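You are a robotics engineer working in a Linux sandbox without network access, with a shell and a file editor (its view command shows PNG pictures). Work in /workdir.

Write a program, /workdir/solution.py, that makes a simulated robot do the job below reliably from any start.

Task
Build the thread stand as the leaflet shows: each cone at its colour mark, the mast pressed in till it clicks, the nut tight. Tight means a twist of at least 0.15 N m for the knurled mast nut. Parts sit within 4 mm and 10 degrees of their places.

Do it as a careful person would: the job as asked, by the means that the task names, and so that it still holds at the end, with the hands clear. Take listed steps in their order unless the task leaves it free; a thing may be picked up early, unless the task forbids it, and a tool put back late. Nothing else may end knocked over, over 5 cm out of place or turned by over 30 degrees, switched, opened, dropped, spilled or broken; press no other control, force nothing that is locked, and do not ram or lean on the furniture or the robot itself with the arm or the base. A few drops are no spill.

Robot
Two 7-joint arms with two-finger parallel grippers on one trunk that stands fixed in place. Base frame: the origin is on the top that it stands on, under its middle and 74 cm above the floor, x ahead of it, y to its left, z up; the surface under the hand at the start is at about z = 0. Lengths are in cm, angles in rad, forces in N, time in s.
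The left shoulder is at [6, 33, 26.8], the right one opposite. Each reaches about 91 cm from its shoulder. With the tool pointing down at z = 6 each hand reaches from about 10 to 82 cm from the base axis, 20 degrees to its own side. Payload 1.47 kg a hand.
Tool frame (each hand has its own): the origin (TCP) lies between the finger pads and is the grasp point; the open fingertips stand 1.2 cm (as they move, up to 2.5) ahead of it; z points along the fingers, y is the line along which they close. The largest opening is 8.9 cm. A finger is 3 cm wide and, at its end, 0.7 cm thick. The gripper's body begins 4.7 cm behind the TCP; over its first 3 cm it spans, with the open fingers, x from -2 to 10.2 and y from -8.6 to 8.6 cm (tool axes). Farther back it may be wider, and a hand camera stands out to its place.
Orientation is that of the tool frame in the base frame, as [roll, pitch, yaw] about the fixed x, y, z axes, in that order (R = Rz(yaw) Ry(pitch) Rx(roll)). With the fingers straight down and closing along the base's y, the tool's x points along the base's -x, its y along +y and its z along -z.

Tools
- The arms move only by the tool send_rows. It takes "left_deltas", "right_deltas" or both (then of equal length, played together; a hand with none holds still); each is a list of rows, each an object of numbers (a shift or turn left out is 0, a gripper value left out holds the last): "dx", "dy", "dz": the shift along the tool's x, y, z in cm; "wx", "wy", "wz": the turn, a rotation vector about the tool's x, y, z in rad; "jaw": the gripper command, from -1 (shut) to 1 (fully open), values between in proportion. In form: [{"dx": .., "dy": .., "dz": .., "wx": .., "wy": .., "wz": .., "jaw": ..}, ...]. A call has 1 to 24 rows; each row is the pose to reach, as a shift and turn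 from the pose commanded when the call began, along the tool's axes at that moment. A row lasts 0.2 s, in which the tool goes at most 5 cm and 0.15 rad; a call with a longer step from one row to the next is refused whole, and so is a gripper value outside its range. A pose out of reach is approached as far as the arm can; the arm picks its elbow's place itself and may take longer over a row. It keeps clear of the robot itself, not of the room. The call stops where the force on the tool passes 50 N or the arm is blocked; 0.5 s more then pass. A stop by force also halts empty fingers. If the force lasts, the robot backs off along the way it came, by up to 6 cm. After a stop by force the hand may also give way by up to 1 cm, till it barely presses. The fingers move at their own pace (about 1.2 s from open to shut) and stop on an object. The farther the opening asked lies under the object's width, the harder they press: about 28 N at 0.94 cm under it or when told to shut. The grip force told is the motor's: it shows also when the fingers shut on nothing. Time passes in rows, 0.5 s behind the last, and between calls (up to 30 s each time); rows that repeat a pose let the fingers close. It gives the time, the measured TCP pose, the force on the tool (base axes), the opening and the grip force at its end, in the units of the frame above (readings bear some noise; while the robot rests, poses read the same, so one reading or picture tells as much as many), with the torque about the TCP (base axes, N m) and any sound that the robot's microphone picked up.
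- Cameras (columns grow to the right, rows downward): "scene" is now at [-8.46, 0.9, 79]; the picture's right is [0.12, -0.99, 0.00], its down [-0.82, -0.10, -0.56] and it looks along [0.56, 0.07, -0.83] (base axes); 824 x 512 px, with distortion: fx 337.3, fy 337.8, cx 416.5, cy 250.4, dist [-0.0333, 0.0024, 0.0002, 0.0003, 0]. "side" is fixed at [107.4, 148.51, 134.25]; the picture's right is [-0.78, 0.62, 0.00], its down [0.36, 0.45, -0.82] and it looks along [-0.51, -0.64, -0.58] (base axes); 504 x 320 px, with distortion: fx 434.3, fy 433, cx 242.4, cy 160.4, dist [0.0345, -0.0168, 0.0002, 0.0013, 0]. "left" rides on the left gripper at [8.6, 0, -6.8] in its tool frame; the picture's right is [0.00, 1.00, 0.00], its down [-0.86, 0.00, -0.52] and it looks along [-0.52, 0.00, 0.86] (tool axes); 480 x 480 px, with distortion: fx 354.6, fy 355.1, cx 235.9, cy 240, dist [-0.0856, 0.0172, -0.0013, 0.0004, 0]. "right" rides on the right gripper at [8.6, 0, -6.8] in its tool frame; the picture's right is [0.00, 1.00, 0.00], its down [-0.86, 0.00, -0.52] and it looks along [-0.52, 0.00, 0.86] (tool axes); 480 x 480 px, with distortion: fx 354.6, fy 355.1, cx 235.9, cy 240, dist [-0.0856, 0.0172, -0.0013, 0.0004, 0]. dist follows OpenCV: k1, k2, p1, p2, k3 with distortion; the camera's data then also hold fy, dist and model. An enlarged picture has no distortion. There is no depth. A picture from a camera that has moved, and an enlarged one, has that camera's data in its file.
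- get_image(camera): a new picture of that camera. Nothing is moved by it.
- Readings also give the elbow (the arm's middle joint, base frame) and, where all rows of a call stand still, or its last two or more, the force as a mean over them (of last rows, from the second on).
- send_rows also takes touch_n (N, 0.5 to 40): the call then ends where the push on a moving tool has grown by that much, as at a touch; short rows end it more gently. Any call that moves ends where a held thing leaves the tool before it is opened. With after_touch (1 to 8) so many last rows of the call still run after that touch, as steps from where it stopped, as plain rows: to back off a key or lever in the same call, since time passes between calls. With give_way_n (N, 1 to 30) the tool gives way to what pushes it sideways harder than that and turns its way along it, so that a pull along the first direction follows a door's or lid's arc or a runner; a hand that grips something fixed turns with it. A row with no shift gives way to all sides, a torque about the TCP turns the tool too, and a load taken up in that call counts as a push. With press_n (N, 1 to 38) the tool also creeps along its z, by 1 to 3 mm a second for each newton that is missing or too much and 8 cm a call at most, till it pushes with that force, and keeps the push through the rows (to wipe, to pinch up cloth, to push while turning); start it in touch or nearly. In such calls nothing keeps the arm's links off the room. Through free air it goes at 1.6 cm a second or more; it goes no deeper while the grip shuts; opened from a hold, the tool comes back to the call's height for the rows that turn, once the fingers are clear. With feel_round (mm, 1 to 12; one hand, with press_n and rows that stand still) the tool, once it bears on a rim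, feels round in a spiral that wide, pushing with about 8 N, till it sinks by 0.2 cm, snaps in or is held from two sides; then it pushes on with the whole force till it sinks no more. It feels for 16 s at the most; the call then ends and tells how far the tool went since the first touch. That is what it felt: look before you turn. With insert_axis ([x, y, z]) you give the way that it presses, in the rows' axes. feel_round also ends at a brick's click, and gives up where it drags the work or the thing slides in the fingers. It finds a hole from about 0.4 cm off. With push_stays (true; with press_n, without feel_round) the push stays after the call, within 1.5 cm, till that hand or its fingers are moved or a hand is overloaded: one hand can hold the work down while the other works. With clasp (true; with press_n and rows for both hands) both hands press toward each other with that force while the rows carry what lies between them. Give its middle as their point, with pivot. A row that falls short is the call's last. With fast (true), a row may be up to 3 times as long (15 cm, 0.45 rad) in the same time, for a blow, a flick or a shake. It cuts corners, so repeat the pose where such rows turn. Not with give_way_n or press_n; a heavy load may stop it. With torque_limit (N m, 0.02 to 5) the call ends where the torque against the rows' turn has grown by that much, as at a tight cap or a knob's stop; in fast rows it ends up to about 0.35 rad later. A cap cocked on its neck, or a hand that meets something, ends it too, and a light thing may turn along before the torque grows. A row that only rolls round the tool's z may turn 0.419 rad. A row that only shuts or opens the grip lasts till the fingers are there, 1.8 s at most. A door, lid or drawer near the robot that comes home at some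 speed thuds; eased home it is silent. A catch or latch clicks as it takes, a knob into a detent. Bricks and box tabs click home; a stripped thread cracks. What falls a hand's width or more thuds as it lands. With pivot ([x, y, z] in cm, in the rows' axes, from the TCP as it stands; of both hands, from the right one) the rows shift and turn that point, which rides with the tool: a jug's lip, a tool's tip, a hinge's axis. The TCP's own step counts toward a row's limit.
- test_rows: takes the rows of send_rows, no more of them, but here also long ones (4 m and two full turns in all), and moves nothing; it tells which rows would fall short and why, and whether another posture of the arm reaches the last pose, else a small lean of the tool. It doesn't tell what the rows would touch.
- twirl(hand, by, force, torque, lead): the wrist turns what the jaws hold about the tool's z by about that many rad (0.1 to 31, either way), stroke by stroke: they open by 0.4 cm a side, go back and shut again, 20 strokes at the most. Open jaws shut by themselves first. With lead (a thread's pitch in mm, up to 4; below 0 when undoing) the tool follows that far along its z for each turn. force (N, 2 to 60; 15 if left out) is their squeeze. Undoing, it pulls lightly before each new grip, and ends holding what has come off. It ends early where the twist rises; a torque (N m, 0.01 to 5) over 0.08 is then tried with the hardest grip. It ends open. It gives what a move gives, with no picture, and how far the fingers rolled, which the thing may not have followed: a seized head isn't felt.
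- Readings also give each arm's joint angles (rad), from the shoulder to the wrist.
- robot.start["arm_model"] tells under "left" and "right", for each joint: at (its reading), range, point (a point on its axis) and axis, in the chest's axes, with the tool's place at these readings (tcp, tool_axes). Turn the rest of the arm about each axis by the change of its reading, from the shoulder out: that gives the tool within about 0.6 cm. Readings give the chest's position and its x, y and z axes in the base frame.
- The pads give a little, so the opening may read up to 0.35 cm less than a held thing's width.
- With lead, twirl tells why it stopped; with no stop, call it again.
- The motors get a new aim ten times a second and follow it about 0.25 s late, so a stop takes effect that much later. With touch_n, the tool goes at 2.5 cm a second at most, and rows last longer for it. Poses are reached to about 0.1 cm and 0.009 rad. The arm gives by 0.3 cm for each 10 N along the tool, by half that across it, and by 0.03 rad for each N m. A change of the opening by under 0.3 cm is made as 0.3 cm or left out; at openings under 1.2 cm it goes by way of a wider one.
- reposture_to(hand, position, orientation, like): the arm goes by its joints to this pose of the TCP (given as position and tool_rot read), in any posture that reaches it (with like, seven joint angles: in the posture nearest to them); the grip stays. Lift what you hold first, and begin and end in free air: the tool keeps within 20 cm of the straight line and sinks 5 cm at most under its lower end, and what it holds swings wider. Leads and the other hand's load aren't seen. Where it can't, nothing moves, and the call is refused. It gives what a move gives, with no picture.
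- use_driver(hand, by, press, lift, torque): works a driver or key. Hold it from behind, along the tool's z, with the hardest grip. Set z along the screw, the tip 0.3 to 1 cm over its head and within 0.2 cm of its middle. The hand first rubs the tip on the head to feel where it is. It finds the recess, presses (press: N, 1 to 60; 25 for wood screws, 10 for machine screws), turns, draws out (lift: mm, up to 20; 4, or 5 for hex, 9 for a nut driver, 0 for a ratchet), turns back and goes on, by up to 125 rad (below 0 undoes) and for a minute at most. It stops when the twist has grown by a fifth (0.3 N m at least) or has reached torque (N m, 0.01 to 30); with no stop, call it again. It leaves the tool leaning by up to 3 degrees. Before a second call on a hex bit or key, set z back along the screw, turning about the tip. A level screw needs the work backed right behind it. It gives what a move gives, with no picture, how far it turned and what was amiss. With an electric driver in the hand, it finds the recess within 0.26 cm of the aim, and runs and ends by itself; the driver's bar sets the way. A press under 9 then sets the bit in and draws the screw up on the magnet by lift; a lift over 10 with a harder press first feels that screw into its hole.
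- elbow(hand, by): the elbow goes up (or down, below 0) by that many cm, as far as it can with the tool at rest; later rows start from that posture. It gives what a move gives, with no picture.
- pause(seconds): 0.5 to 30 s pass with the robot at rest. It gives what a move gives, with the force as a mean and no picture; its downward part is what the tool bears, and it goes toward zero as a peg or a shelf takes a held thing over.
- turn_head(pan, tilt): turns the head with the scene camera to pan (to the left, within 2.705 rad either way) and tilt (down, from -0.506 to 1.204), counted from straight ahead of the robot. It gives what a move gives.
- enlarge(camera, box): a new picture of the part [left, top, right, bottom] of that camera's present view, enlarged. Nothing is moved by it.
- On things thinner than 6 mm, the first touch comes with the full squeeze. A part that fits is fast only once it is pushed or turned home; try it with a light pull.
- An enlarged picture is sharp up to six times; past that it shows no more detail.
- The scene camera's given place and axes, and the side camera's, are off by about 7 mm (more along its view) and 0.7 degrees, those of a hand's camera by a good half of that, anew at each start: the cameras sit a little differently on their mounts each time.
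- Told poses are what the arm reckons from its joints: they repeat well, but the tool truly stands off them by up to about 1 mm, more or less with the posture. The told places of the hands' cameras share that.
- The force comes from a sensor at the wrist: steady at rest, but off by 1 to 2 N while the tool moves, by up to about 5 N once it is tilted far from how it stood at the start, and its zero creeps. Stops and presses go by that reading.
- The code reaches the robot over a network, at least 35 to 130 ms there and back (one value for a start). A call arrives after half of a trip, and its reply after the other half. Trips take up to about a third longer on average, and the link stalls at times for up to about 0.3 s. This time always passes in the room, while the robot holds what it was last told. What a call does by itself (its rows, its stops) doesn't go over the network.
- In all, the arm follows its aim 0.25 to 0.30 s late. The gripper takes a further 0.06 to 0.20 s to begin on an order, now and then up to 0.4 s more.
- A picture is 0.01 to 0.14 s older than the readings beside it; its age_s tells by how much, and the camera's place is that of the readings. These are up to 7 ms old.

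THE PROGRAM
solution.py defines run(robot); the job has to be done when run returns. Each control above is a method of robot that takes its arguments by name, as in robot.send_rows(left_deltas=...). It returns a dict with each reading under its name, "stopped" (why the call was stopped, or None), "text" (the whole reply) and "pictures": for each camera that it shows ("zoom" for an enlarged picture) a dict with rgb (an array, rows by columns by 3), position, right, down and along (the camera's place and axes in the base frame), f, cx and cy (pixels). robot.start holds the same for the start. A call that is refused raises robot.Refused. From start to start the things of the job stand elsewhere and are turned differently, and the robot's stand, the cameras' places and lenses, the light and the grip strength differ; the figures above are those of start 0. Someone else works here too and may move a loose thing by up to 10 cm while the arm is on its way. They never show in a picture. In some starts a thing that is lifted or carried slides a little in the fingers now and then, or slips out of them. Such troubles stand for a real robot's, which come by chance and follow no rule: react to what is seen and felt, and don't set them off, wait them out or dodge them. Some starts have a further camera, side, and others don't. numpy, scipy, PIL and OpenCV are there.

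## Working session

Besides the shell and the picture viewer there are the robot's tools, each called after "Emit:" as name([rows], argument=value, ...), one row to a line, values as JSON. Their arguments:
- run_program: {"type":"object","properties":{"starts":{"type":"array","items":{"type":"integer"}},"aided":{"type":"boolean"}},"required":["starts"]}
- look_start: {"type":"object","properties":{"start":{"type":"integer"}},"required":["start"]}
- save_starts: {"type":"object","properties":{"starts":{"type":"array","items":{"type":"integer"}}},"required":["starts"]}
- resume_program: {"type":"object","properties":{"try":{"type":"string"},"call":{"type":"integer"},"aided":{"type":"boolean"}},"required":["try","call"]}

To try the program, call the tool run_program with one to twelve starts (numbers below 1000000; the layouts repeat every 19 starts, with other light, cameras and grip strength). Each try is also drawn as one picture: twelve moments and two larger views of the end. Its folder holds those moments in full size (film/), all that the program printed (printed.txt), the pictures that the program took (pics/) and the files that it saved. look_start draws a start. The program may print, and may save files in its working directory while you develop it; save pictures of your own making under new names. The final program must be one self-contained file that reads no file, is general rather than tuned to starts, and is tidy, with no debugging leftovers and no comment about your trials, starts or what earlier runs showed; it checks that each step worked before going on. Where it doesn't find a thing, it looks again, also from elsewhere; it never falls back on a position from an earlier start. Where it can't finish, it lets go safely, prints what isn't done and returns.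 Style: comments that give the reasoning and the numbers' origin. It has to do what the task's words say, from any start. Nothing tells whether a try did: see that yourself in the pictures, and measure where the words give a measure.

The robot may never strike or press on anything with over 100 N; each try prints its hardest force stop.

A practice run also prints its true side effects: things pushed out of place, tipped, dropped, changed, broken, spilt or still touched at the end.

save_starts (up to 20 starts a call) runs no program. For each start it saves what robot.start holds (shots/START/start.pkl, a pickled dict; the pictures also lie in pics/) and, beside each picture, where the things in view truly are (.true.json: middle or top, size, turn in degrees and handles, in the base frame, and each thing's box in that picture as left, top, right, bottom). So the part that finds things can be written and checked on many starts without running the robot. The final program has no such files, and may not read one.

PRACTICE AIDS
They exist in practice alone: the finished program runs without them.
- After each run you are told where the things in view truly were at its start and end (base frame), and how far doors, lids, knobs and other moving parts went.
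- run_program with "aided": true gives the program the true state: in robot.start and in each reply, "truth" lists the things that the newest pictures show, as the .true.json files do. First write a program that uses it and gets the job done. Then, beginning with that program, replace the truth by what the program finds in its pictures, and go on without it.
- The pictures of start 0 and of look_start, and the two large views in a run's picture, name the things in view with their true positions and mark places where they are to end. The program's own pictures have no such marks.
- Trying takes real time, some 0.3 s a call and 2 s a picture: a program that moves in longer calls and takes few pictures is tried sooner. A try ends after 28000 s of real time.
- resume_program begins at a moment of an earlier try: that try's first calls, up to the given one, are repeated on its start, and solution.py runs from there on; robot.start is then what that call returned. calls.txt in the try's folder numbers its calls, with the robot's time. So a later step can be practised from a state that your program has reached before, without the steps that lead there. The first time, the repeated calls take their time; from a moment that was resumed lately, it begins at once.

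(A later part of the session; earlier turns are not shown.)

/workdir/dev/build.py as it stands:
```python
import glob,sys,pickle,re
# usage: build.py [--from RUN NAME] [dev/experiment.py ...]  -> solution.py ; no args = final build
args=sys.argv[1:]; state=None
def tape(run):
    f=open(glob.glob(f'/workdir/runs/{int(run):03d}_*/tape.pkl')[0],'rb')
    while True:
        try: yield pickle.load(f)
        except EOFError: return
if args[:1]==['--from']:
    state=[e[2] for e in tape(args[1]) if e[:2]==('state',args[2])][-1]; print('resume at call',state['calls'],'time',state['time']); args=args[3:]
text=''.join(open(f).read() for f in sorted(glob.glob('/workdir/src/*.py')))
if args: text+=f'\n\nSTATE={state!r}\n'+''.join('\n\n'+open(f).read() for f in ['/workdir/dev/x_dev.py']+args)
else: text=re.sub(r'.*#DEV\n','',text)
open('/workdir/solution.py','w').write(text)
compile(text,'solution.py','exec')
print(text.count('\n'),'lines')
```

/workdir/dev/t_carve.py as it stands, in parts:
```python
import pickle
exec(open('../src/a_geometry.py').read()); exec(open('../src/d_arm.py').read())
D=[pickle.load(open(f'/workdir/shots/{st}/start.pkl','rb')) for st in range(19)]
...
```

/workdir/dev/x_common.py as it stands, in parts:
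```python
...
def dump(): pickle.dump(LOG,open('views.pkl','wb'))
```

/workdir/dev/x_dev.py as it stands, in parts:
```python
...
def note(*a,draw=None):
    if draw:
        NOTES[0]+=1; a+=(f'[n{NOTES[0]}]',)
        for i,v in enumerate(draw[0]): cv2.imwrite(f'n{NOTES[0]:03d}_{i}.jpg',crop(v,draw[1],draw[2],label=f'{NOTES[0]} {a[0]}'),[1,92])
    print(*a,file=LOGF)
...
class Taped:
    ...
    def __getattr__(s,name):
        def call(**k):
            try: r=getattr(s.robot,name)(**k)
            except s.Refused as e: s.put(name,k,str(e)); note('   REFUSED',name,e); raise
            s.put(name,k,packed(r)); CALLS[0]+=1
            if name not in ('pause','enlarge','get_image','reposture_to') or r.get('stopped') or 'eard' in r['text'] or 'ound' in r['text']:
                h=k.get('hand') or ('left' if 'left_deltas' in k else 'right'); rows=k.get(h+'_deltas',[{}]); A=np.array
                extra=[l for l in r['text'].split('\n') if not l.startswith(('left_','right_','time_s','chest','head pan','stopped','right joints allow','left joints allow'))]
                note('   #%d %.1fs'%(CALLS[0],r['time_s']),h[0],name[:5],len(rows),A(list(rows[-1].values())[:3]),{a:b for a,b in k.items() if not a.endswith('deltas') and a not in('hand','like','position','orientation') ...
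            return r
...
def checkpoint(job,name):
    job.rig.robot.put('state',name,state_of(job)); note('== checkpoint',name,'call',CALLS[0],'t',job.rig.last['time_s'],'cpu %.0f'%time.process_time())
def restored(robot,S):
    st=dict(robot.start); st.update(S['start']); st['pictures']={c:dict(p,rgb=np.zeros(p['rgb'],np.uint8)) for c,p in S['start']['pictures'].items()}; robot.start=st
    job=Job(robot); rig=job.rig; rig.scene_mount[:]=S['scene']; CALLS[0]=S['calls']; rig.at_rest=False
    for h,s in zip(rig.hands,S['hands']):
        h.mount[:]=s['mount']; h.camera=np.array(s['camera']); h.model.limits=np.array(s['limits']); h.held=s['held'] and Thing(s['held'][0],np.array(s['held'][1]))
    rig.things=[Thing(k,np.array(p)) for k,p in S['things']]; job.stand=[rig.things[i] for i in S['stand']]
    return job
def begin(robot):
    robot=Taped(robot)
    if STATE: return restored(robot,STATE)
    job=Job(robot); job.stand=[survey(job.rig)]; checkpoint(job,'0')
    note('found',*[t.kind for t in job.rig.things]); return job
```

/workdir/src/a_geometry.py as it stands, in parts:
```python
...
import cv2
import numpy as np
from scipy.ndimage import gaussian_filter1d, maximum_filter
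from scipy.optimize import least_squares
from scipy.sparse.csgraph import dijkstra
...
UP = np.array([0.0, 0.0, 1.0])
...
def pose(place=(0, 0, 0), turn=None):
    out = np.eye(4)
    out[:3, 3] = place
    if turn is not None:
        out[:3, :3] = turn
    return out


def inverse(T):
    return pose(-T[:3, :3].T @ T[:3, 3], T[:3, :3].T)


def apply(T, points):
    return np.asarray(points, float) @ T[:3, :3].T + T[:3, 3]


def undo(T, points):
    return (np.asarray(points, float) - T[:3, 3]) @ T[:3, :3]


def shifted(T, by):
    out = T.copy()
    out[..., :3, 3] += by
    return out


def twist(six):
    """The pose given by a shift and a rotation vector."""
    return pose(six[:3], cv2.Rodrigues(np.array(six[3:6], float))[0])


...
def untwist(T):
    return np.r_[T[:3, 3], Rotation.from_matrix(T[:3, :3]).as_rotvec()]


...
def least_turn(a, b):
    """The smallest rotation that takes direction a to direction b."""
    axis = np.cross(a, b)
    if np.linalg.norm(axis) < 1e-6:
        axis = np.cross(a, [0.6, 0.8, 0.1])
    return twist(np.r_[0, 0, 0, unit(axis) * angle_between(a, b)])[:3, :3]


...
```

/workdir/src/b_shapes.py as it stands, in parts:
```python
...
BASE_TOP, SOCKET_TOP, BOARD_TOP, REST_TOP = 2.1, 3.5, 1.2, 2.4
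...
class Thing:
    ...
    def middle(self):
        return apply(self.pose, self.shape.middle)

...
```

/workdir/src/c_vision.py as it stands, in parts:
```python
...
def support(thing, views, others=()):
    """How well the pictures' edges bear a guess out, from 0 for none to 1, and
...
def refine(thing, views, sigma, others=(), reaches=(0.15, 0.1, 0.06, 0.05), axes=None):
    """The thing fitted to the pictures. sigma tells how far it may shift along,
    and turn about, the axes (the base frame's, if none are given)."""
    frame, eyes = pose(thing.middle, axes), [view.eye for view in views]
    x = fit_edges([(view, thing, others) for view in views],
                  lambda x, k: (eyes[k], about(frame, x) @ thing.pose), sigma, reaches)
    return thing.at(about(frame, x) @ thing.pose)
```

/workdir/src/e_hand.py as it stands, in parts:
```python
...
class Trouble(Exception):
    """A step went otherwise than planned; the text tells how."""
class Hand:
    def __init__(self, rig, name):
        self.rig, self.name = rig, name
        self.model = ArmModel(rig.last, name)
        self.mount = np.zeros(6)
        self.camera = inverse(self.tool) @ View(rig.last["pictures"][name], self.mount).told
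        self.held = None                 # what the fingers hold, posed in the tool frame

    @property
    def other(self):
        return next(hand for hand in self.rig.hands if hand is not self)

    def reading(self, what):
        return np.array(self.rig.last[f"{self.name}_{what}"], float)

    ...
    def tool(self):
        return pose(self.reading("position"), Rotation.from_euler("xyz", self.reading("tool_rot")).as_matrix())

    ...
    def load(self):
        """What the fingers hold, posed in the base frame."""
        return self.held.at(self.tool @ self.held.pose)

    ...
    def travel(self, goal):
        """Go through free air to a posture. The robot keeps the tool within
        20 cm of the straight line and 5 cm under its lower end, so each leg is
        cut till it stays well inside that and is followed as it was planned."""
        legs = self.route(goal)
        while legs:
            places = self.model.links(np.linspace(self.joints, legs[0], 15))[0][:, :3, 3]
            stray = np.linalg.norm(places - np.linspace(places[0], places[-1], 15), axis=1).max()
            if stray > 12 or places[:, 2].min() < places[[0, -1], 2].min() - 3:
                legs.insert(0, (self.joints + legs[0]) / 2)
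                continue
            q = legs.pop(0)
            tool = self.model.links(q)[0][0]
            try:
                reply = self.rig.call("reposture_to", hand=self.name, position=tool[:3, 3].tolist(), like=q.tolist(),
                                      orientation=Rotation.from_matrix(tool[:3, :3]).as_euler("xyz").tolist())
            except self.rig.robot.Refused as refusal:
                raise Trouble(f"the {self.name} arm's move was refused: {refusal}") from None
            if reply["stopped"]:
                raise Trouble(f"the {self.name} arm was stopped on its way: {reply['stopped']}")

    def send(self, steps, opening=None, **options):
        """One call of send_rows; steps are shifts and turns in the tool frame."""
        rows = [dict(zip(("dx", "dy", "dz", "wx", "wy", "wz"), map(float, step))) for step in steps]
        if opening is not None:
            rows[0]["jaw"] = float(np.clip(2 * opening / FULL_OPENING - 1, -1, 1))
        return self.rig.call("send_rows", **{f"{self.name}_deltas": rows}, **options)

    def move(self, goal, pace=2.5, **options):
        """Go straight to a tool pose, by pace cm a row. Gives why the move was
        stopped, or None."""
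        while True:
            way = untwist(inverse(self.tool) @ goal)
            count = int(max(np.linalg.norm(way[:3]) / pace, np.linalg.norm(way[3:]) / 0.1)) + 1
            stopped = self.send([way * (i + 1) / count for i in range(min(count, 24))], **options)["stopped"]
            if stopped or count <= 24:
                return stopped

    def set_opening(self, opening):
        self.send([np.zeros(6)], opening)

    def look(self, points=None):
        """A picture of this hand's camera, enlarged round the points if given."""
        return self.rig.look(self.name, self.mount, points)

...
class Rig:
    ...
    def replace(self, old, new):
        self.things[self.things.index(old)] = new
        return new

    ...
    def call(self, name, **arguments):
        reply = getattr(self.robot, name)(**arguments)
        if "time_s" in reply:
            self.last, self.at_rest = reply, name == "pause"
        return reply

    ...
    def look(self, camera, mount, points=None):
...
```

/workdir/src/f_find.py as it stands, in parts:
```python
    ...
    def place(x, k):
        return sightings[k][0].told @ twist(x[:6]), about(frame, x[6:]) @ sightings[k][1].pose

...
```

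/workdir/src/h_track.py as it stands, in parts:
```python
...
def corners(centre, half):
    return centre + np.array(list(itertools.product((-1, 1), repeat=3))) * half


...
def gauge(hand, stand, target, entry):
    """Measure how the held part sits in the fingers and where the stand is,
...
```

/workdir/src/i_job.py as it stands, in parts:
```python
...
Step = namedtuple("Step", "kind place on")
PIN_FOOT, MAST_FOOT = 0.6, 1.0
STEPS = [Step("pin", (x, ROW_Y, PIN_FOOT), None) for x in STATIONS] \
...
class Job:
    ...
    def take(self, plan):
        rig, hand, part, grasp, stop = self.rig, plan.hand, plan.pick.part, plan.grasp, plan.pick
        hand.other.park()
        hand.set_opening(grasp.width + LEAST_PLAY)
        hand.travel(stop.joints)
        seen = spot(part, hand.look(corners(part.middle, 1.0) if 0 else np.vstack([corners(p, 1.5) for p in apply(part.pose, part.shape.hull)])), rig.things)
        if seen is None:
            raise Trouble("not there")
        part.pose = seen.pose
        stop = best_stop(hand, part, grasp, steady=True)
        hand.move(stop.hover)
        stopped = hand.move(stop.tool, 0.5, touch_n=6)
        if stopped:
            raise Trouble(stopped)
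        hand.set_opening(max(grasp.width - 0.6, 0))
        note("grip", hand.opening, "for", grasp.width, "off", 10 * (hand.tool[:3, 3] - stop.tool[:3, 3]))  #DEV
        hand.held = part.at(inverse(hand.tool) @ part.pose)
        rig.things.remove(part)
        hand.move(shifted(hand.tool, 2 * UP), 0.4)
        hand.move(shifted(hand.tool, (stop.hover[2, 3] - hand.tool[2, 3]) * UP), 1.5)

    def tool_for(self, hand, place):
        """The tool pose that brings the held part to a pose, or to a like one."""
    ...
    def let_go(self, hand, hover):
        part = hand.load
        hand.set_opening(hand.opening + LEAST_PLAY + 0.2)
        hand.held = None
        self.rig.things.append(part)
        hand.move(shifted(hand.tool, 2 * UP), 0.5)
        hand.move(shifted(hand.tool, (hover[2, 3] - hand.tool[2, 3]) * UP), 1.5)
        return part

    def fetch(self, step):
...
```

View /workdir/tmp/m.jpg

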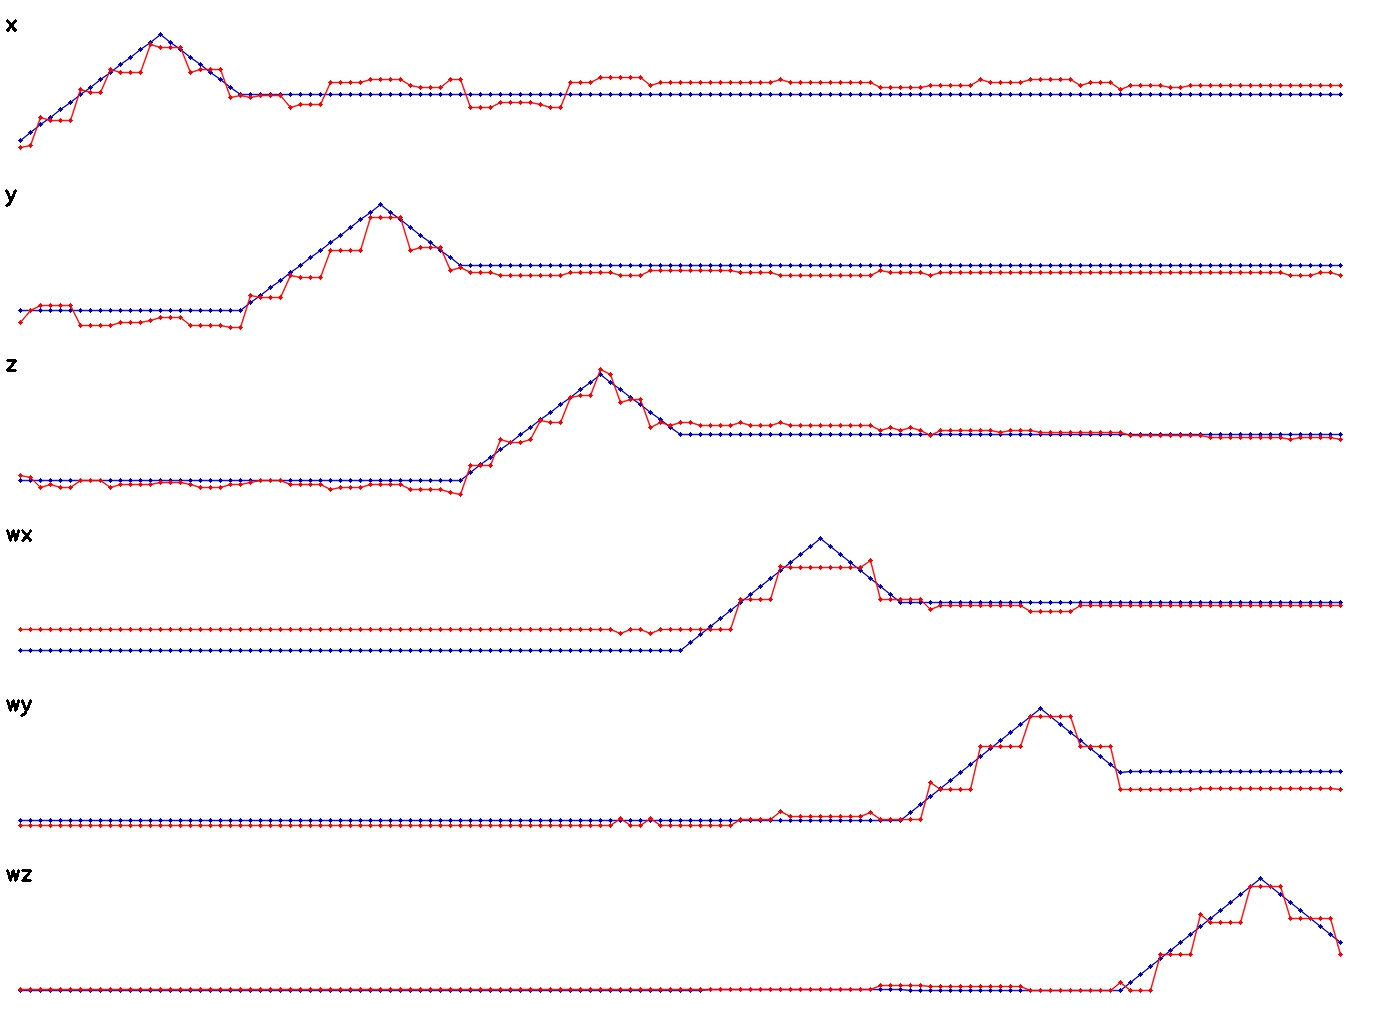

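```bash
cd /workdir; python3 - <<'E'
def sub(f,a,b):
    s=open(f).read(); assert s.count(a)==1,(f,a,s.count(a)); open(f,'w').write(s.replace(a,b))
sub('src/e_hand.py','''        self.held = None                 # what the fingers hold, posed in the tool frame
''','''        self.held = None                 # what the fingers hold, posed in the tool frame
        # The arm follows the commanded pose in steps of 1 mm and 0.009 rad. Moves
        # are reckoned from that pose, since the readings would add their rounding.
        self.aim = self.tool
''')
sub('src/e_hand.py','''            if reply["stopped"]:
                raise Trouble(f"the {self.name} arm was stopped on its way: {reply['stopped']}")
''','''            self.aim = tool
            self.check_aim()
            if reply["stopped"]:
                raise Trouble(f"the {self.name} arm was stopped on its way: {reply['stopped']}")

    def check_aim(self):
        """A stop or a press leaves the commanded pose unknown; it is then taken from the readings."""
        off = untwist(inverse(self.aim) @ self.tool)
        if np.linalg.norm(off[:3]) > 0.17 or np.linalg.norm(off[3:]) > 0.013:
            note("   aim reset", 10 * off[:3], 1000 * off[3:])  #DEV
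            self.aim = self.tool
''')
sub('src/e_hand.py','''        return self.rig.call("send_rows", **{f"{self.name}_deltas": rows}, **options)
''','''        reply, way = self.rig.call("send_rows", **{f"{self.name}_deltas": rows}, **options), np.array(steps[-1])
        if reply["stopped"]:
            way *= np.clip(undo(self.aim, self.tool[:3, 3]) @ way[:3] / (way[:3] @ way[:3] + 1e-9), 0, 1)
        self.aim = self.aim @ twist(way)
        self.check_aim()
        return reply
''')
sub('src/e_hand.py','way = untwist(inverse(self.tool) @ goal)','way = untwist(inverse(self.aim) @ goal)')
sub('src/e_hand.py','''    def set_opening(self, opening):
''','''    def rise(self, by, pace, **options):
        """Go straight up, or down where by is below 0."""
        return self.move(shifted(self.aim, by * UP), pace, **options)

    def set_opening(self, opening):
''')
s=open('src/i_job.py').read()
s=s.replace("PIN_FOOT, MAST_FOOT = 0.6, 1.0","PIN_FOOT, MAST_FOOT = 0.8, 1.0")
s=s.replace('''        hand.held = part.at(inverse(hand.tool) @ part.pose)
        rig.things.remove(part)
        hand.move(shifted(hand.tool, 2 * UP), 0.4)
        hand.move(shifted(hand.tool, (stop.hover[2, 3] - hand.tool[2, 3]) * UP), 1.5)
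''','''        # The fingers centre the part between them.
        hand.held = part.at(shifted(inverse(grasp.tool), undo(hand.tool, stop.tool[:3, 3]) * [1, 0, 1]))
        rig.things.remove(part)
        hand.rise(2, 0.4)
        hand.move(stop.hover, 1.5)
''')
s=s.replace('''        hand.move(shifted(hand.tool, 2 * UP), 0.5)
        hand.move(shifted(hand.tool, (hover[2, 3] - hand.tool[2, 3]) * UP), 1.5)
''','''        hand.rise(2, 0.5)
        hand.rise(hover[2, 3] - hand.aim[2, 3], 1.5)
''')
s=s.replace("hand.set_opening(max(grasp.width - 0.6, 0))","hand.set_opening(max(grasp.width - 1.0, 0))")
open('src/i_job.py','w').write(s)
E
cat > dev/x_e1.py <<'E'
def truth_of(job,name):
    b=job.stand[0]
    return [(undo(b.pose,t['centre']).round(2).tolist(),t['tilt'],t['foot_top_z']) for t in job.rig.last.get('truth',[]) if name in t['name'] and np.linalg.norm(np.array(t['centre'][:2])-b.middle[:2])<13]
def fit_step(job,n):
    rig=job.rig; step=STEPS[n]; base=job.stand[0]
    for t in job.stand[::-1]: t.pose=shifted(t.pose,-base.pose[2,3]*UP)
    hand,stop=job.fetch(step)
    target=base if step.on is None else job.stand[1+step.on]
    top=lambda: apply(base.pose,(*step.place[:2],BASE_TOP if step.kind=='pin' else SOCKET_TOP)) if target is base else apply(target.pose,(0,0,target.shape.hull[:,2].max()))
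    at=lambda p: job.tool_for(hand,pose(p,base.pose[:3,:3]))
    foot=lambda: note('   foot',undo(base.pose,hand.load.pose[:3,3]),hand.reading('wrist_force'))
    if step.kind=='saucer': hand.move(at(top()+4.5*UP),1.5)
    gauge(hand,job.stand,target,top())
    hand.move(at(top()+1.2*UP),1.0)
    gauge(hand,job.stand,target,top())
    hand.move(at(top()+0.35*UP),0.3)
    e=(top()-hand.load.pose[:3,3])*[1,1,0]; note('   miss mm',10*e)
    if abs(e).max()>0.06: hand.move(shifted(hand.aim,e.round(1))); note('   miss mm',10*(top()-hand.load.pose[:3,3])[:2])
    seat=apply(base.pose,step.place)
    st=hand.rise(-1.0,0.1,touch_n=3); foot()
    if not st:
        st=hand.move(shifted(hand.aim,seat-top()+(0.65+max(0.6,stop.part.pose[2,3]-seat[2]))*UP),0.3,touch_n=5); foot()
    if not st:
        st=hand.rise(stop.part.pose[2,3]-0.3-hand.load.pose[2,3],0.08,touch_n=3); foot()
    part=job.let_go(hand,stop.hover); job.stand.append(part)
    part.pose=pose(seat,least_turn(part.axis,UP)@part.pose[:3,:3])
    v=[hand.look(corners(part.middle,5)),rig.look('scene',rig.scene_mount,corners(part.middle,5))]; oth=[t for t in job.stand if t is not part]
    seen=refine(part,v[:1],[.05,.05,.3,.03,.03,0],oth); note('after',undo(base.pose,seen.pose[:3,3]),seen.axis,support(seen,v[:1],oth),truth_of(job,step.kind),draw=(v,[seen],oth))
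    checkpoint(job,str(n+1))
def run(robot):
    job=begin(robot); rig=job.rig
    if len(job.stand)==3:
        for t,s in zip(job.stand[1:],STEPS): t.pose=job.stand[0].pose@pose(s.place)
    for n in range(len(job.stand)-1,16): fit_step(job,n)
E
python3 dev/build.py --from 10 2 dev/x_e1.py
```

```text
resume at call 141 time 235.7
1710 lines
```

Emit:
resume_program(try="010_start0", call=141, aided=true)

```text
start 0: the program did not end by itself; ended at 15683 s after 18171 calls; force stops 0; side effects: cone teal is still touched; picture: runs/012_start0/film.png
truly, at the start (base frame, cm): thread stand base middle [47.2, 12.7, 1.8], turned -9.0 degrees; spool pin middle [38.5, -28.2, 5.7], turned 96.0 degrees; white cone saucer middle [62.5, -27.7, 1.8], turned 79.0 degrees; black cone holder middle [43.5, -14.5, 2.9], turned 65.0 degrees; red thread cone middle [35.7, 46.9, 5.3], turned 92.0 degrees; spool pin middle [37.8, -21.9, 5.7], turned 96.0 degrees; white cone saucer middle [58.5, -7.8, 1.8], turned 28.0 degrees; black cone holder middle [41.5, -35.0, 1.1], turned -178.0 degrees; yellow thread cone middle [36.1, 37.9, 5.3], turned 153.0 degrees; spool pin middle [37.2, -15.5, 5.7], turned 96.0 degrees; white cone saucer middle [51.4, -22.1, 1.8], turned 84.0 degrees; black cone holder middle [42.4, -25.4, 2.9], turned 68.0 degrees; teal thread cone middle [38.7, 53.4, 5.3], turned -105.0 degrees; spool pin middle [36.5, -9.1, 5.7], turned 96.0 degrees; white cone saucer middle [59.2, -18.4, 1.8], turned 33.0 degrees; black cone holder middle [30.5, -24.0, 1.1], turned -57.0 degrees
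truly, at the end (base frame, cm): thread stand base middle [47.2, 12.7, 1.8], turned -9.0 degrees; spool pin middle [36.4, 14.9, 5.3], turned 156.0 degrees; white cone saucer middle [42.6, 13.9, 2.7], turned 144.0 degrees; black cone holder middle [36.3, 14.9, 4.1], turned 100.0 degrees; red thread cone middle [36.2, 14.9, 6.5], turned 53.0 degrees; spool pin middle [42.6, 13.9, 5.3], turned 137.0 degrees; white cone saucer middle [36.3, 14.9, 2.7], turned 63.0 degrees; black cone holder middle [42.6, 13.9, 4.1], turned 78.0 degrees; yellow thread cone middle [39.9, 25.9, 1.9], turned -40.0 degrees; spool pin middle [51.9, 12.5, 5.3], turned 144.0 degrees; white cone saucer middle [58.1, 11.5, 2.7], turned 119.0 degrees; black cone holder middle [51.9, 12.5, 4.1], turned 119.0 degrees; teal thread cone middle [15.1, 39.8, 17.9], turned -162.0 degrees; spool pin middle [58.1, 11.5, 5.3], turned 111.0 degrees; white cone saucer middle [51.9, 12.4, 2.7], turned 70.0 degrees; black cone holder middle [58.2, 11.4, 4.1], turned 57.0 degrees
```

```bash
cd /workdir; ls -la runs/012_start0 | head -12; wc -l runs/012_start0/log.txt; grep -n "checkpoint" runs/012_start0/log.txt | tail -3; grep -v "^   #" runs/012_start0/log.txt | head -150 | cut -c1-260
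```

```text
total 151912
drwxr-xr-x  4 agent agent      4096 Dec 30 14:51 .
drwxr-xr-x 30 agent agent      4096 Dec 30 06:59 ..
-rw-r--r--  1 agent agent    452329 Jan  1  1970 calls.txt
drwxr-xr-x  2 agent agent      4096 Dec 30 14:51 film
-rw-r--r--  1 agent agent   1236284 Jan  1  1970 film.png
-rw-r--r--  1 agent agent   6505104 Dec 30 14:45 log.txt
-rw-r--r--  1 agent agent     27311 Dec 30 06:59 n001_0.jpg
-rw-r--r--  1 agent agent     47025 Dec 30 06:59 n002_0.jpg
-rw-r--r--  1 agent agent     40807 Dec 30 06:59 n002_1.jpg
-rw-r--r--  1 agent agent     41478 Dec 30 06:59 n003_0.jpg
-rw-r--r--  1 agent agent     43238 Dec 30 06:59 n003_1.jpg
35943 runs/012_start0/log.txt
262:== checkpoint 12 call 430 t 686.1 cpu 34
287:== checkpoint 13 call 457 t 726.9 cpu 37
308:== checkpoint 14 call 482 t 761.0 cpu 39
plan pin right cost 0.4 direct [0.   0.   8.39 0.   3.14 0.  ]
spot pin [ 37.34 -15.24   5.7 ] [0.02 0.35 0.  ] sup 0.74 col 0.04 [n1]
grip 0.99 for 1.0 off [-0.17 -0.29 -0.36]
gauge load [ 0.14 -1.85 -0.81] [-0.35 -0.58 -0.  ] base [ 0.67 -1.13 -0.77] 0.46 lean [0. 0.] scene [ 1.73 -0.92 -0.18] sup [0.76 0.65 0.91 0.71 0.74 0.68 0.95 0.56] [n2]
gauge load [-0.4  -0.02  0.68] [-0.02  0.16 -0.  ] base [-0.58  0.37 -0.03] -0.48 lean [0. 0.] scene [ 0.76 -1.26  1.7 ] sup [0.79 0.69 0.91 0.43 0.74 0.67 0.95 0.64] [n3]
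   miss mm [-0.01  0.67 -0.  ]
   miss mm [ 0.09 -0.63]
   foot [4.7  0.53 1.8 ] [ 0.  -0.6 -0.1]
after [4.67 0.46 0.77] [ 0.02 -0.    1.  ] (0.794795979862758, 0.8247422680412371) [([-10.92, 0.33, 5.38], 0, [0.8, 9.8]), ([-4.64, 0.31, 5.38], 0, [0.8, 9.8]), ([4.77, 0.36, 5.38], 0, [0.8, 9.8])] [n4]
== checkpoint 3 call 167 t 271.7 cpu 3
plan pin left cost 0.5 direct [0.   0.   8.39 0.   3.14 0.  ]
   aim reset [-0.62 -1.93  0.21] [-4.03  0.46 -3.67]
   aim reset [-1.17 -0.55  1.18] [ 4.43 -4.47  0.47]
spot pin [36.64 -8.99  5.7 ] [0.02 0.31 0.  ] sup 0.67 col 0.03 [n5]
   aim reset [ 1.66  0.57 -0.74] [-1.59  5.   -1.58]
grip 0.99 for 1.0 off [-0.34 -0.1   0.64]
gauge load [ 0.6   0.22 -0.94] [ 0.12 -0.37  0.  ] base [ 0.82 -0.61  0.01] -0.31 lean [0. 0.] scene [ 1.17  0.05 -0.26] sup [0.77 0.58 0.94 0.54 0.48 0.61 0.97 0.37] [n6]
gauge load [-0.62  0.16  0.32] [-0.01  0.21  0.  ] base [-0.16 -0.47 -0.28] 0.19 lean [0. 0.] scene [1.08 0.14 0.1 ] sup [0.78 0.64 0.93 0.25 0.63 0.6  0.96 0.53] [n7]
   miss mm [-0.61 -0.39 -0.  ]
   miss mm [0.39 0.01]
   foot [10.97  0.52  1.44] [-0.2  0.3 -0.1]
   foot [10.97  0.52  1.46] [-0.2  0.2 -0.2]
   foot [11.    0.5   0.85] [-0.1  0.1  0.3]
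after [10.94  0.5   0.78] [0.02 0.   1.  ] (0.8134858157096015, 0.8247422680412371) [([-10.99, 0.42, 5.33], 0, [0.8, 9.8]), ([-4.71, 0.4, 5.33], 0, [0.8, 9.8]), ([4.7, 0.48, 5.33], 0, [0.8, 9.8]), ([10.98, 0.46, 5.32], 0, [0.8, 9.8])] [n8]
== checkpoint 4 call 198 t 320.2 cpu 5
plan saucer left cost 2.2 direct [0.   0.   2.43 0.   3.14 0.  ]
spot saucer [58.59 -7.69  1.8 ] [0.06 0.07 0.  ] sup 0.93 col 0.80 [n9]
grip 5.19 for 5.2 off [ 0.3   0.38 -0.07]
gauge load [0.1  0.21 0.47] [ 0.2  -0.11 -0.  ] base [ 0.12 -0.35 -0.57] 0.06 lean [-0.09 -0.13] scene [-0.35  0.17  2.32] sup [0.79 0.98 0.94 0.19 0.76 0.77 0.65 0.86 0.95 0.71 0.79 0.82] [n10]
gauge load [-0.46  0.17 -0.22] [ 0.02 -0.1   0.  ] base [ 0.24 -0.09  0.04] 0.00 lean [-0.11 -0.03] scene [-0.53  0.26  2.24] sup [0.74 0.98 0.95 0.17 0.87 0.33 0.67 0.83 0.96 0.53 0.74 0.31] [n11]
   miss mm [-0.09  0.05 -0.  ]
   foot [-11.03   0.54   9.12] [ 0.   0.1 -0.1]
   foot [-10.98   0.52   3.43] [ 0.2  0.2 -0.1]
   foot [-10.99   0.53   3.22] [ 0.   0.1 -0.2]
after [-10.98   0.52   2.13] [0.01 0.   1.  ] (0.9044964973975127, 0.736318407960199) [([-11.02, 0.47, 2.76], 0, [2.1, 3.3])] [n12]
== checkpoint 5 call 226 t 361.4 cpu 8
plan saucer right cost 2.0 direct [-0.43  0.    2.37  0.    2.88  0.  ]
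   aim reset [ 1.57  0.99 -0.21] [-1.12 -2.2   1.75]
spot saucer [ 62.78 -27.57   1.8 ] [-0.03  0.11  0.  ] sup 0.91 col 1.00 [n13]
   aim reset [-1.6  -0.83  0.53] [-0.99 -2.2   2.25]
grip 5.19 for 5.2 off [1.1  0.48 0.7 ]
gauge load [-0.89 -2.32  1.07] [-0.18 -0.11  0.05] base [-1.12  2.03 -1.19] 0.03 lean [ 0.01 -0.34] scene [ 1.22 -1.51  1.59] sup [0.73 0.89 0.92 0.25 0.83 0.82 0.8  0.86 0.96 0.68 0.74 0.82] [n14]
gauge load [-0.29 -0.02 -0.24] [ 0.   -0.06 -0.  ] base [ 0.07 -0.04 -0.2 ] 0.02 lean [-0.59  0.96] scene [ 0.93 -1.56  2.03] sup [0.78 0.89 0.95 0.16 0.86 0.45 0.81 0.86 0.95 0.61 0.75 0.34] [n15]
   miss mm [-0.33  0.38 -0.  ]
   foot [-4.58  0.54  9.08] [ 0.1 -0.5 -0.2]
   foot [-4.7   0.53  3.54] [-0.1 -0.5 -0.4]
   foot [-4.69  0.51  3.23] [-0.1 -0.3 -0.3]
after [-4.74  0.48  2.15] [ 0.01 -0.    1.  ] (0.8975742171894303, 0.79) [([-4.64, 0.26, 2.84], 0, [2.1, 3.3]), ([-10.92, 0.28, 2.84], 0, [2.1, 3.3])] [n16]
== checkpoint 6 call 255 t 407.0 cpu 11
plan saucer right cost 2.1 direct [0.   0.   2.43 0.   3.14 0.  ]
spot saucer [ 59.3  -18.17   1.8 ] [-0.01  0.18  0.  ] sup 0.93 col 0.01 [n17]
grip 5.19 for 5.2 off [0.26 0.48 0.63]
gauge load [-0.62 -2.13  0.72] [-0.08 -0.14 -0.  ] base [-0.23 -0.67 -1.56] -0.01 lean [ 0.27 -0.08] scene [ 2.09 -0.83  1.39] sup [0.83 0.9  0.92 0.35 0.82 0.76 0.74 0.83 0.96 0.51 0.75 0.82] [n18]
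gauge load [-0.3  -0.04  0.  ] [-0.04 -0.27 -0.  ] base [-0.23 -0.08  0.23] -0.04 lean [0.07 0.23] scene [ 2.32 -0.9   1.29] sup [0.81 0.9  0.84 0.29 0.87 0.31 0.79 0.83 0.96 0.53 0.76 0.39] [n19]
   miss mm [ 0.23  0.15 -0.  ]
   foot [4.67 0.5  9.06] [ 0.  -0.5  0. ]
   foot [4.71 0.49 3.5 ] [ 0.2 -0.4  0.1]
   foot [4.7  0.51 3.23] [ 0.  -0.3  0. ]
after [4.73 0.48 2.15] [0.01 0.   1.  ] (0.9010824833175692, 0.7738693467336684) [([-4.59, 0.33, 2.83], 0, [2.1, 3.3]), ([-10.87, 0.35, 2.84], 0, [2.1, 3.3]), ([4.83, 0.3, 2.83], 0, [2.1, 3.3])] [n20]
== checkpoint 7 call 283 t 447.6 cpu 14
plan saucer right cost 2.2 direct [0.   0.   2.43 0.   3.14 0.  ]
spot saucer [ 51.58 -21.88   1.8 ] [-0.07  0.26  0.  ] sup 0.94 col 0.01 [n21]
grip 5.16 for 5.2 off [-0.14 -0.49  0.03]
gauge load [-0.53 -2.15  0.47] [-0.1  -0.02  0.  ] base [ 0.9   0.12 -1.45] 0.02 lean [0.36 0.11] scene [ 0.61 -1.01  1.97] sup [0.78 0.89 0.94 0.15 0.79 0.81 0.77 0.87 0.95 0.36 0.67 0.82] [n22]
gauge load [-0.24 -0.02 -0.05] [-0.03 -0.04 -0.  ] base [-0.1   0.34  0.18] -0.06 lean [ 0.2  -0.29] scene [ 1.32 -1.18  1.1 ] sup [0.8  0.89 0.9  0.15 0.85 0.33 0.74 0.87 0.95 0.42 0.66 0.39] [n23]
   miss mm [-0.08  0.49 -0.  ]
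   foot [11.02  0.61  9.06] [ 0.2 -0.4  0. ]
   foot [10.94  0.52  3.47] [ 0.1 -0.3  0. ]
   foot [10.95  0.53  3.28] [ 0.  -0.5  0.2]
after [10.99  0.48  2.13] [0.01 0.01 1.  ] (0.8845368458895665, 0.7412935323383084) [([-4.67, 0.28, 2.83], 0, [2.1, 3.3]), ([-10.95, 0.3, 2.83], 0, [2.1, 3.3]), ([11.01, 0.33, 2.82], 0, [2.1, 3.3]), ([4.75, 0.25, 2.83], 0, [2.1, 3.3])] [n24]
== checkpoint 8 call 311 t 489.1 cpu 17
plan holder left cost 0.8 direct [0.7  0.   3.6  0.   3.14 0.  ]
   aim reset [ 0.82  1.79 -0.31] [ 2.84  2.13 -2.52]
spot holder [ 43.58 -14.34   2.9 ] [-0.07  0.17  0.  ] sup 0.96 col 0.49 [n25]
grip 2.19 for 2.12 off [ 0.56  0.28 -0.27]
gauge load [ 0.59  0.87 -0.32] [-0.22 -0.16  0.05] base [ 0.63 -1.63 -0.47] 0.07 lean [0.08 0.13] scene [-0.7   0.35  2.66] sup [0.83 0.83 0.94 0.15 0.67 0.83 0.61 0.66 0.94 0.61 0.6  0.82] [n26]
gauge load [-0.22  0.16 -0.11] [-0.02  0.13  0.01] base [ 0.03 -0.04  0.09] -0.02 lean [-0.48  0.73] scene [-0.32  0.24  2.05] sup [0.89 0.81 0.95 0.15 0.54 0.58 0.44 0.66 0.95 0.54 0.4  0.47] [n27]
   miss mm [ 0.13 -0.47 -0.  ]
   foot [-10.86   0.59   9.1 ] [-0.1  0.1 -0.2]
   foot [-11.03   0.51   3.22] [ 0.1  0.  -0.1]
   foot [-10.98   0.5    2.91] [ 0.1  0.  -0.4]
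after [-11.02   0.51   2.33] [ 0.02 -0.01  1.  ] (0.9131101878894566, 0.5555555555555556) [([-11.02, 0.47, 4.14], 0, [2.4, 5.8])] [n28]
== checkpoint 9 call 341 t 535.0 cpu 20
plan holder right cost 3.4 direct [-1.81  0.    3.53  0.    2.62  0.  ]
spot holder [ 41.56 -35.09   1.02] [-0.31  0.1  -0.02] sup 0.87 col 0.84 [n29]
grip 2.07 for 2.0 off [ 0.2  -0.15  0.  ]
gauge load [ 0.22 -1.29  0.24] [ 0.86 -0.03  0.04] base [ 2.01  2.3  -0.27] 0.02 lean [ 0.59 -1.04] scene [-2.26 -1.64  1.28] sup [0.78 0.76 0.95 0.2  0.66 0.82 0.59 0.87 0.95 0.61 0.61 0.82] [n30]
gauge load [-0.18  0.17  0.11] [ 0.81  0.58 -0.14] base [-0.18  0.09 -0.47] 0.02 lean [-0.01 -0.05] scene [-2.01 -1.58  1.55] sup [0.76 0.76 0.95 0.2  0.54 0.82 0.66 0.87 0.95 0.59 0.52 0.6 ] [n31]
   miss mm [-0.5  0.  -0. ]
   foot [-4.77  0.5   9.06] [-0.4 -0.4  0.2]
   foot [-4.72  0.52  3.23] [ 0.  -0.8  0. ]
   foot [-4.71  0.52  2.89] [-0.2 -0.8  0. ]
after [-4.72  0.54  2.54] [ 0.01 -0.01  1.  ] (0.8738917115542796, 0.8426966292134831) [([-11.2, 0.24, 4.18], 0, [2.4, 5.8]), ([-4.93, 0.31, 4.17], 0, [2.4, 5.8])] [n32]
== checkpoint 10 call 371 t 589.0 cpu 25
plan holder right cost 0.8 direct [0.   0.   3.35 0.   3.14 0.  ]
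spot holder [ 42.57 -25.18   2.9 ] [-0.11  0.36  0.  ] sup 0.97 col 0.47 [n33]
grip 2.25 for 2.2 off [ 0.31  0.51 -0.06]
gauge load [-0.35 -2.05  0.2 ] [-1.26  0.14 -0.  ] base [-2.84 -1.03 -0.77] 0.00 lean [-0.07 -0.18] scene [ 1.67 -0.91  0.85] sup [0.94 0.75 0.92 0.32 0.7  0.82 0.85 0.71 0.94 0.46 0.57 0.82] [n34]
gauge load [-0.52 -0.3   0.51] [ 0.85  0.08 -0.  ] base [-0.28 -0.1  -0.56] -0.02 lean [-0.02 -0.29] scene [ 1.66 -0.99  1.59] sup [0.9  0.74 0.91 0.27 0.58 0.58 0.85 0.7  0.95 0.47 0.61 0.61] [n35]
   miss mm [ 0.09 -0.36 -0.  ]
   foot [4.71 0.6  9.04] [-0.1 -0.3  0.1]
   foot [4.68 0.52 3.21] [-0.1 -0.2  0.2]
   foot [4.67 0.53 3.03] [-0.1 -0.1  0.3]
after [4.7  0.54 2.42] [-0.   -0.01  1.  ] (0.8876200886963743, 0.7555555555555555) [([-10.89, 0.35, 4.24], 0, [2.4, 5.8]), ([-4.62, 0.43, 4.23], 0, [2.4, 5.8]), ([4.8, 0.39, 4.23], 0, [2.4, 5.8])] [n36]
== checkpoint 11 call 398 t 631.1 cpu 28
plan holder left cost 3.7 direct [ 2.09  0.    2.26 -0.   -1.83 -0.  ]
spot holder [ 30.57 -23.93   1.04] [-0.13  0.21  0.  ] sup 0.89 col 0.55 [n37]
grip 2.37 for 2.24 off [ 0.08 -0.23 -0.07]
gauge load [-0.27  0.26 -0.57] [-0.16  0.25 -0.06] base [ 0.67 -0.89  0.33] -0.11 lean [-0.18 -0.78] scene [1.04 0.23 0.09] sup [0.9  0.84 0.98 0.01 0.77 0.52 0.   0.   0.91 0.19 0.   0.  ] [n38]
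gauge load [ 0.05 -0.04  0.19] [ 0.03 -0.09  0.01] base [-0.1   0.21 -0.05] 0.00 lean [-0.1   0.11] scene [ 1.46  0.09 -0.36] sup [0.89 0.84 0.99 0.01 0.8  0.39 0.   0.   0.92 0.21 0.   0.  ] [n39]
   miss mm [ 0.14  0.28 -0.  ]
   foot [11.16  0.55  9.11] [-2.1  0.2  1.7]
   foot [11.06  0.44  3.62] [-2.4  0.3  1.6]
   foot [11.05  0.48  3.37] [-2.2  0.3  1.8]
after [11.11  0.48  2.55] [-0.01 -0.    1.  ] (0.8970155630834473, 0.8191489361702128) [([-10.98, 0.4, 4.08], 0, [2.4, 5.8]), ([-4.7, 0.49, 4.07], 0, [2.4, 5.8]), ([4.75, 0.47, 4.07], 0, [2.4, 5.8]), ([11.17, 0.37, 4.07], 0, [2.4, 5.8])] [n40]
== checkpoint 12 call 430 t 686.1 cpu 34
plan red left cost 0.5 direct [0.   0.   6.21 0.   3.14 0.  ]
spot red [35.71 46.97  5.3 ] [ 0.04 -0.11 -0.  ] sup 0.88 col 0.59 [n41]
grip 3.72 for 3.72 off [-0.33 -0.08  0.56]
gauge load [ 0.63 -0.37 -0.63] [0.14 0.04 0.  ] base [ 2.4  -0.07 -0.04] 0.16 lean [ 0.58 -0.69] scene [ 1.81  0.94 -3.59] sup [0.8  0.95 0.93 0.14 0.56 0.21 0.46 0.74 0.95 0.69 0.64 0.22] [n42]
gauge load [ 0.09 -0.16 -0.22] [-0.13 -0.11 -0.  ] base [ 2.14 -0.52 -1.39] 0.05 lean [0.43 0.38] scene [1.29 1.08 0.08] sup [0.8  0.96 0.86 0.13 0.56 0.07 0.69 0.73 0.77 0.66 0.5  0.13] [n43]
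   miss mm [ 0.32  0.41 -0.  ]
   foot [-11.61   0.61   9.21] [-0.1  0.  -0.8]
   foot [-11.57   0.57   3.02] [-0.2  0.1 -0.7]
   foot [-11.64   0.59   2.61] [-0.1 -0.2 -0.6]
after [-11.63   0.59   2.54] [-0.  0.  1.] (0.8494370433967798, 0.8945147679324894) [([-11.73, 0.56, 6.67], 0, [2.4, 10.6])] [n44]
== checkpoint 13 call 457 t 726.9 cpu 37
plan yellow left cost 0.5 direct [0.   0.   6.21 0.   3.14 0.  ]
spot yellow [36.08 37.97  5.3 ] [ 0.07 -0.11  0.  ] sup 0.86 col 0.70 [n45]
grip 3.75 for 3.72 off [-0.31  0.14 -0.04]
gauge load [ 0.09  0.06 -0.19] [-0.11 -0.07 -0.  ] base [-1.61  1.38 -0.65] 0.22 lean [-0.3 -0.6] scene [-0.52  0.44  2.78] sup [ 0.85  0.95  0.6   0.15  0.14  0.19  0.76  0.78  0.52  0.54 -0.08  0.44] [n46]
gauge load [ 0.08 -0.05  0.04] [ 0.01  0.01 -0.  ] base [ 0.96  0.84 -0.22] -0.05 lean [0.11 0.22] scene [-0.7   0.34  2.94] sup [ 0.84  0.95  0.17  0.13 -0.37  0.14  0.72  0.76  0.3   0.5  -0.    0.49] [n47]
   miss mm [ 0.2   0.25 -0.  ]
   foot [-8.98  2.39 10.07] [ 0.1 -0.1 -0.1]
after [-7.73  1.08  2.63] [-0.02 -0.    1.  ] (0.123037566194218, 0.8445378151260504) [] [n48]
== checkpoint 14 call 482 t 761.0 cpu 39
plan teal left cost 0.6 direct [0.   0.   6.21 0.   3.14 0.  ]
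spot teal [38.72 53.47  5.3 ] [-0.01 -0.11  0.  ] sup 0.88 col 0.82 [n49]
grip 3.72 for 3.72 off [ 0.34 -0.71  0.46]
gauge load [ 0.88 -0.77 -1.25] [0.08 0.03 0.  ] base [ 2.22 -1.21  0.07] 0.13 lean [0.33 0.06] scene [0.13 0.59 1.85] sup [ 0.8   0.95 -0.05  0.29 -0.08  0.44  0.8   0.89 -0.02  0.51 -0.09  0.53] [n50]
gauge load [-0.23  0.28  0.13] [0.04 0.13 0.  ] base [ 3.24 -6.05  0.14] -0.16 lean [-0.17 -0.28] scene [-0.89  0.41  2.6 ] sup [ 0.82  0.96  0.29  0.05 -0.07  0.03  0.82  0.88  0.02  0.13 -0.03  0.15] [n51]
   aim reset [-2.38  1.15  3.05] [ 16.24 -12.78   9.48]
   miss mm [-951.07  582.63    0.  ]
   aim reset [326.75 239.62  98.59] [-0.23 -0.47  1.93]
   aim reset [464.49 340.14 139.08] [-0.14 -0.3   1.22]
   aim reset [464.4  340.15 139.15] [-0.14 -0.3   1.22]
   aim reset [464.4  340.15 139.15] [-0.14 -0.3   1.22]
   aim reset [464.4  340.15 139.15] [-0.14 -0.3   1.22]
   aim reset [464.4  340.15 139.15] [-0.14 -0.3   1.22]
   aim reset [464.4  340.15 139.15] [-0.14 -0.3   1.22]
```

```bash
cd /workdir
sed -n '428,431p' runs/012_start0/calls.txt; head -2 runs/012_start0/calls.txt
python3 - <<'E'
import pickle
# keep only the useful head of the tape
f=open('/workdir/runs/012_start0/tape.pkl','rb'); keep=[]
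for i in range(420): keep.append(pickle.load(f))
f.close(); g=open('/workdir/runs/012_start0/tape.pkl','wb')
for e in keep: pickle.dump(e,g)
def sub(f,a,b):
    s=open(f).read(); assert s.count(a)==1,(f,a,s.count(a)); open(f,'w').write(s.replace(a,b))
sub('src/a_geometry.py','''def inverse(T):
    return pose(-T[:3, :3].T @ T[:3, 3], T[:3, :3].T)


''','')
sub('src/a_geometry.py','import numpy as np\n','import numpy as np\nfrom numpy.linalg import inv as inverse\n')
sub('src/e_hand.py','''        while True:
            way = untwist(inverse(self.aim) @ goal)
            count = int(max(np.linalg.norm(way[:3]) / pace, np.linalg.norm(way[3:]) / 0.1)) + 1
            stopped = self.send([way * (i + 1) / count for i in range(min(count, 24))], **options)["stopped"]
            if stopped or count <= 24:
                return stopped
''','''        way = untwist(inverse(self.aim) @ goal)
        if not np.linalg.norm(way[:3]) < 30:
            raise Trouble("a straight move that long was not planned")
        for count in range(int(max(np.linalg.norm(way[:3]) / pace, np.linalg.norm(way[3:]) / 0.1)) + 1, 0, -24):
            way = untwist(inverse(self.aim) @ goal)
            stopped = self.send([way * (i + 1) / count for i in range(min(count, 24))], **options)["stopped"]
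            if stopped:
                return stopped
        return None
''')
sub('dev/x_dev.py','''        def call(**k):
''','''        def call(**k):
            s.n=s.__dict__.get('n',0)+1
            if s.n>1500 or time.process_time()>1500: note('CALL CAP'); os._exit(3)
''')
sub('dev/x_dev.py',"rig.things=[Thing(k,np.array(p)) for k,p in S['things']];","rig.things=[Thing(k,twist(untwist(np.array(p)))) for k,p in S['things']];")
E
grep -n "while " src/*.py
cat > dev/x_e3.py <<'E'
def run(robot):
    job=begin(robot); rig=job.rig; base=job.stand[0]
    for t,s in zip(job.stand[1:],STEPS): t.pose=base.pose@pose(s.place)
    for n in range(len(job.stand)-1,16): fit_step(job,n)
    step=STEPS[16]; hand,stop=job.fetch(step)
    top=lambda: apply(base.pose,(*step.place[:2],SOCKET_TOP))
    at=lambda p: job.tool_for(hand,pose(p,base.pose[:3,:3]))
    foot=lambda: note('   foot',undo(base.pose,hand.load.pose[:3,3]),hand.reading('wrist_force'))
    gauge(hand,job.stand,base,top())
    hand.move(at(top()+1.2*UP),1.0)
    gauge(hand,job.stand,base,top())
    hand.move(at(top()+0.35*UP),0.3)
    e=(top()-hand.load.pose[:3,3])*[1,1,0]; note('   miss mm',10*e)
    if abs(e).max()>0.06: hand.move(shifted(hand.aim,e.round(1))); note('   miss mm',10*(top()-hand.load.pose[:3,3])[:2])
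    hand.rise(-3.5,0.1,touch_n=4); foot()
    checkpoint(job,'mast_in')
    for f in (5,10,15,20):
        hand.send([np.zeros(6)]*8,press_n=f,insert_axis=(-hand.aim[2,:3]).tolist()); foot()
    gauge(hand,job.stand,base,top()); foot()
E
python3 dev/build.py --from 12 12 dev/x_e1.py dev/x_e3.py
```

```text
428 686.1 s pause
429 686.2 s enlarge
430 686.3 s enlarge
431 688.1 s send_rows
1 3.4 s reposture_to
2 5.8 s reposture_to
src/b_shapes.py:88:        while len(going):
src/c_vision.py:182:    while True:
src/e_hand.py:152:                while chain[0] != 0:
src/e_hand.py:168:        while legs:
src/g_plan.py:156:    while len(spots) < 4 and np.isfinite(merit).any():
src/i_job.py:72:        while True:
resume at call 430 time 686.1
1733 lines
```

Emit:
resume_program(try="012_start0", call=430, aided=true)

```text
start 0: the program ran to its end; ended at 903 s after 138 calls; force stops 0; side effects: cone mast is still touched; picture: runs/013_start0/film.png
truly, at the start (base frame, cm): thread stand base middle [47.2, 12.7, 1.8], turned -9.0 degrees; spool pin middle [38.5, -28.2, 5.7], turned 96.0 degrees; white cone saucer middle [62.5, -27.7, 1.8], turned 79.0 degrees; black cone holder middle [43.5, -14.5, 2.9], turned 65.0 degrees; red thread cone middle [35.7, 46.9, 5.3], turned 92.0 degrees; spool pin middle [37.8, -21.9, 5.7], turned 96.0 degrees; white cone saucer middle [58.5, -7.8, 1.8], turned 28.0 degrees; black cone holder middle [41.5, -35.0, 1.1], turned -178.0 degrees; yellow thread cone middle [36.1, 37.9, 5.3], turned 153.0 degrees; spool pin middle [37.2, -15.5, 5.7], turned 96.0 degrees; white cone saucer middle [51.4, -22.1, 1.8], turned 84.0 degrees; black cone holder middle [42.4, -25.4, 2.9], turned 68.0 degrees; teal thread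 cone middle [38.7, 53.4, 5.3], turned -105.0 degrees; spool pin middle [36.5, -9.1, 5.7], turned 96.0 degrees; white cone saucer middle [59.2, -18.4, 1.8], turned 33.0 degrees; black cone holder middle [30.5, -24.0, 1.1], turned -57.0 degrees
truly, at the end (base frame, cm): thread stand base middle [47.2, 12.7, 1.8], turned -9.0 degrees; spool pin middle [36.4, 14.9, 5.3], turned 155.0 degrees; white cone saucer middle [42.6, 13.9, 2.7], turned 144.0 degrees; black cone holder middle [36.4, 14.9, 4.1], turned 100.0 degrees; red thread cone middle [36.4, 14.9, 6.5], turned 52.0 degrees; spool pin middle [42.6, 13.9, 5.3], turned 141.0 degrees; white cone saucer middle [36.4, 14.9, 2.7], turned 63.0 degrees; black cone holder middle [42.6, 14.0, 4.1], turned 77.0 degrees; yellow thread cone middle [42.6, 13.9, 6.5], turned 129.0 degrees; spool pin middle [51.9, 12.5, 5.3], turned 144.0 degrees; white cone saucer middle [58.1, 11.5, 2.7], turned 119.0 degrees; black cone holder middle [51.9, 12.5, 4.1], turned 119.0 degrees; teal thread cone middle [51.9, 12.4, 6.5], turned -159.0 degrees; spool pin middle [58.1, 11.5, 5.3], turned 111.0 degrees; white cone saucer middle [51.9, 12.4, 2.7], turned 70.0 degrees; pink thread cone middle [58.1, 11.4, 6.5], turned 59.0 degrees
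```

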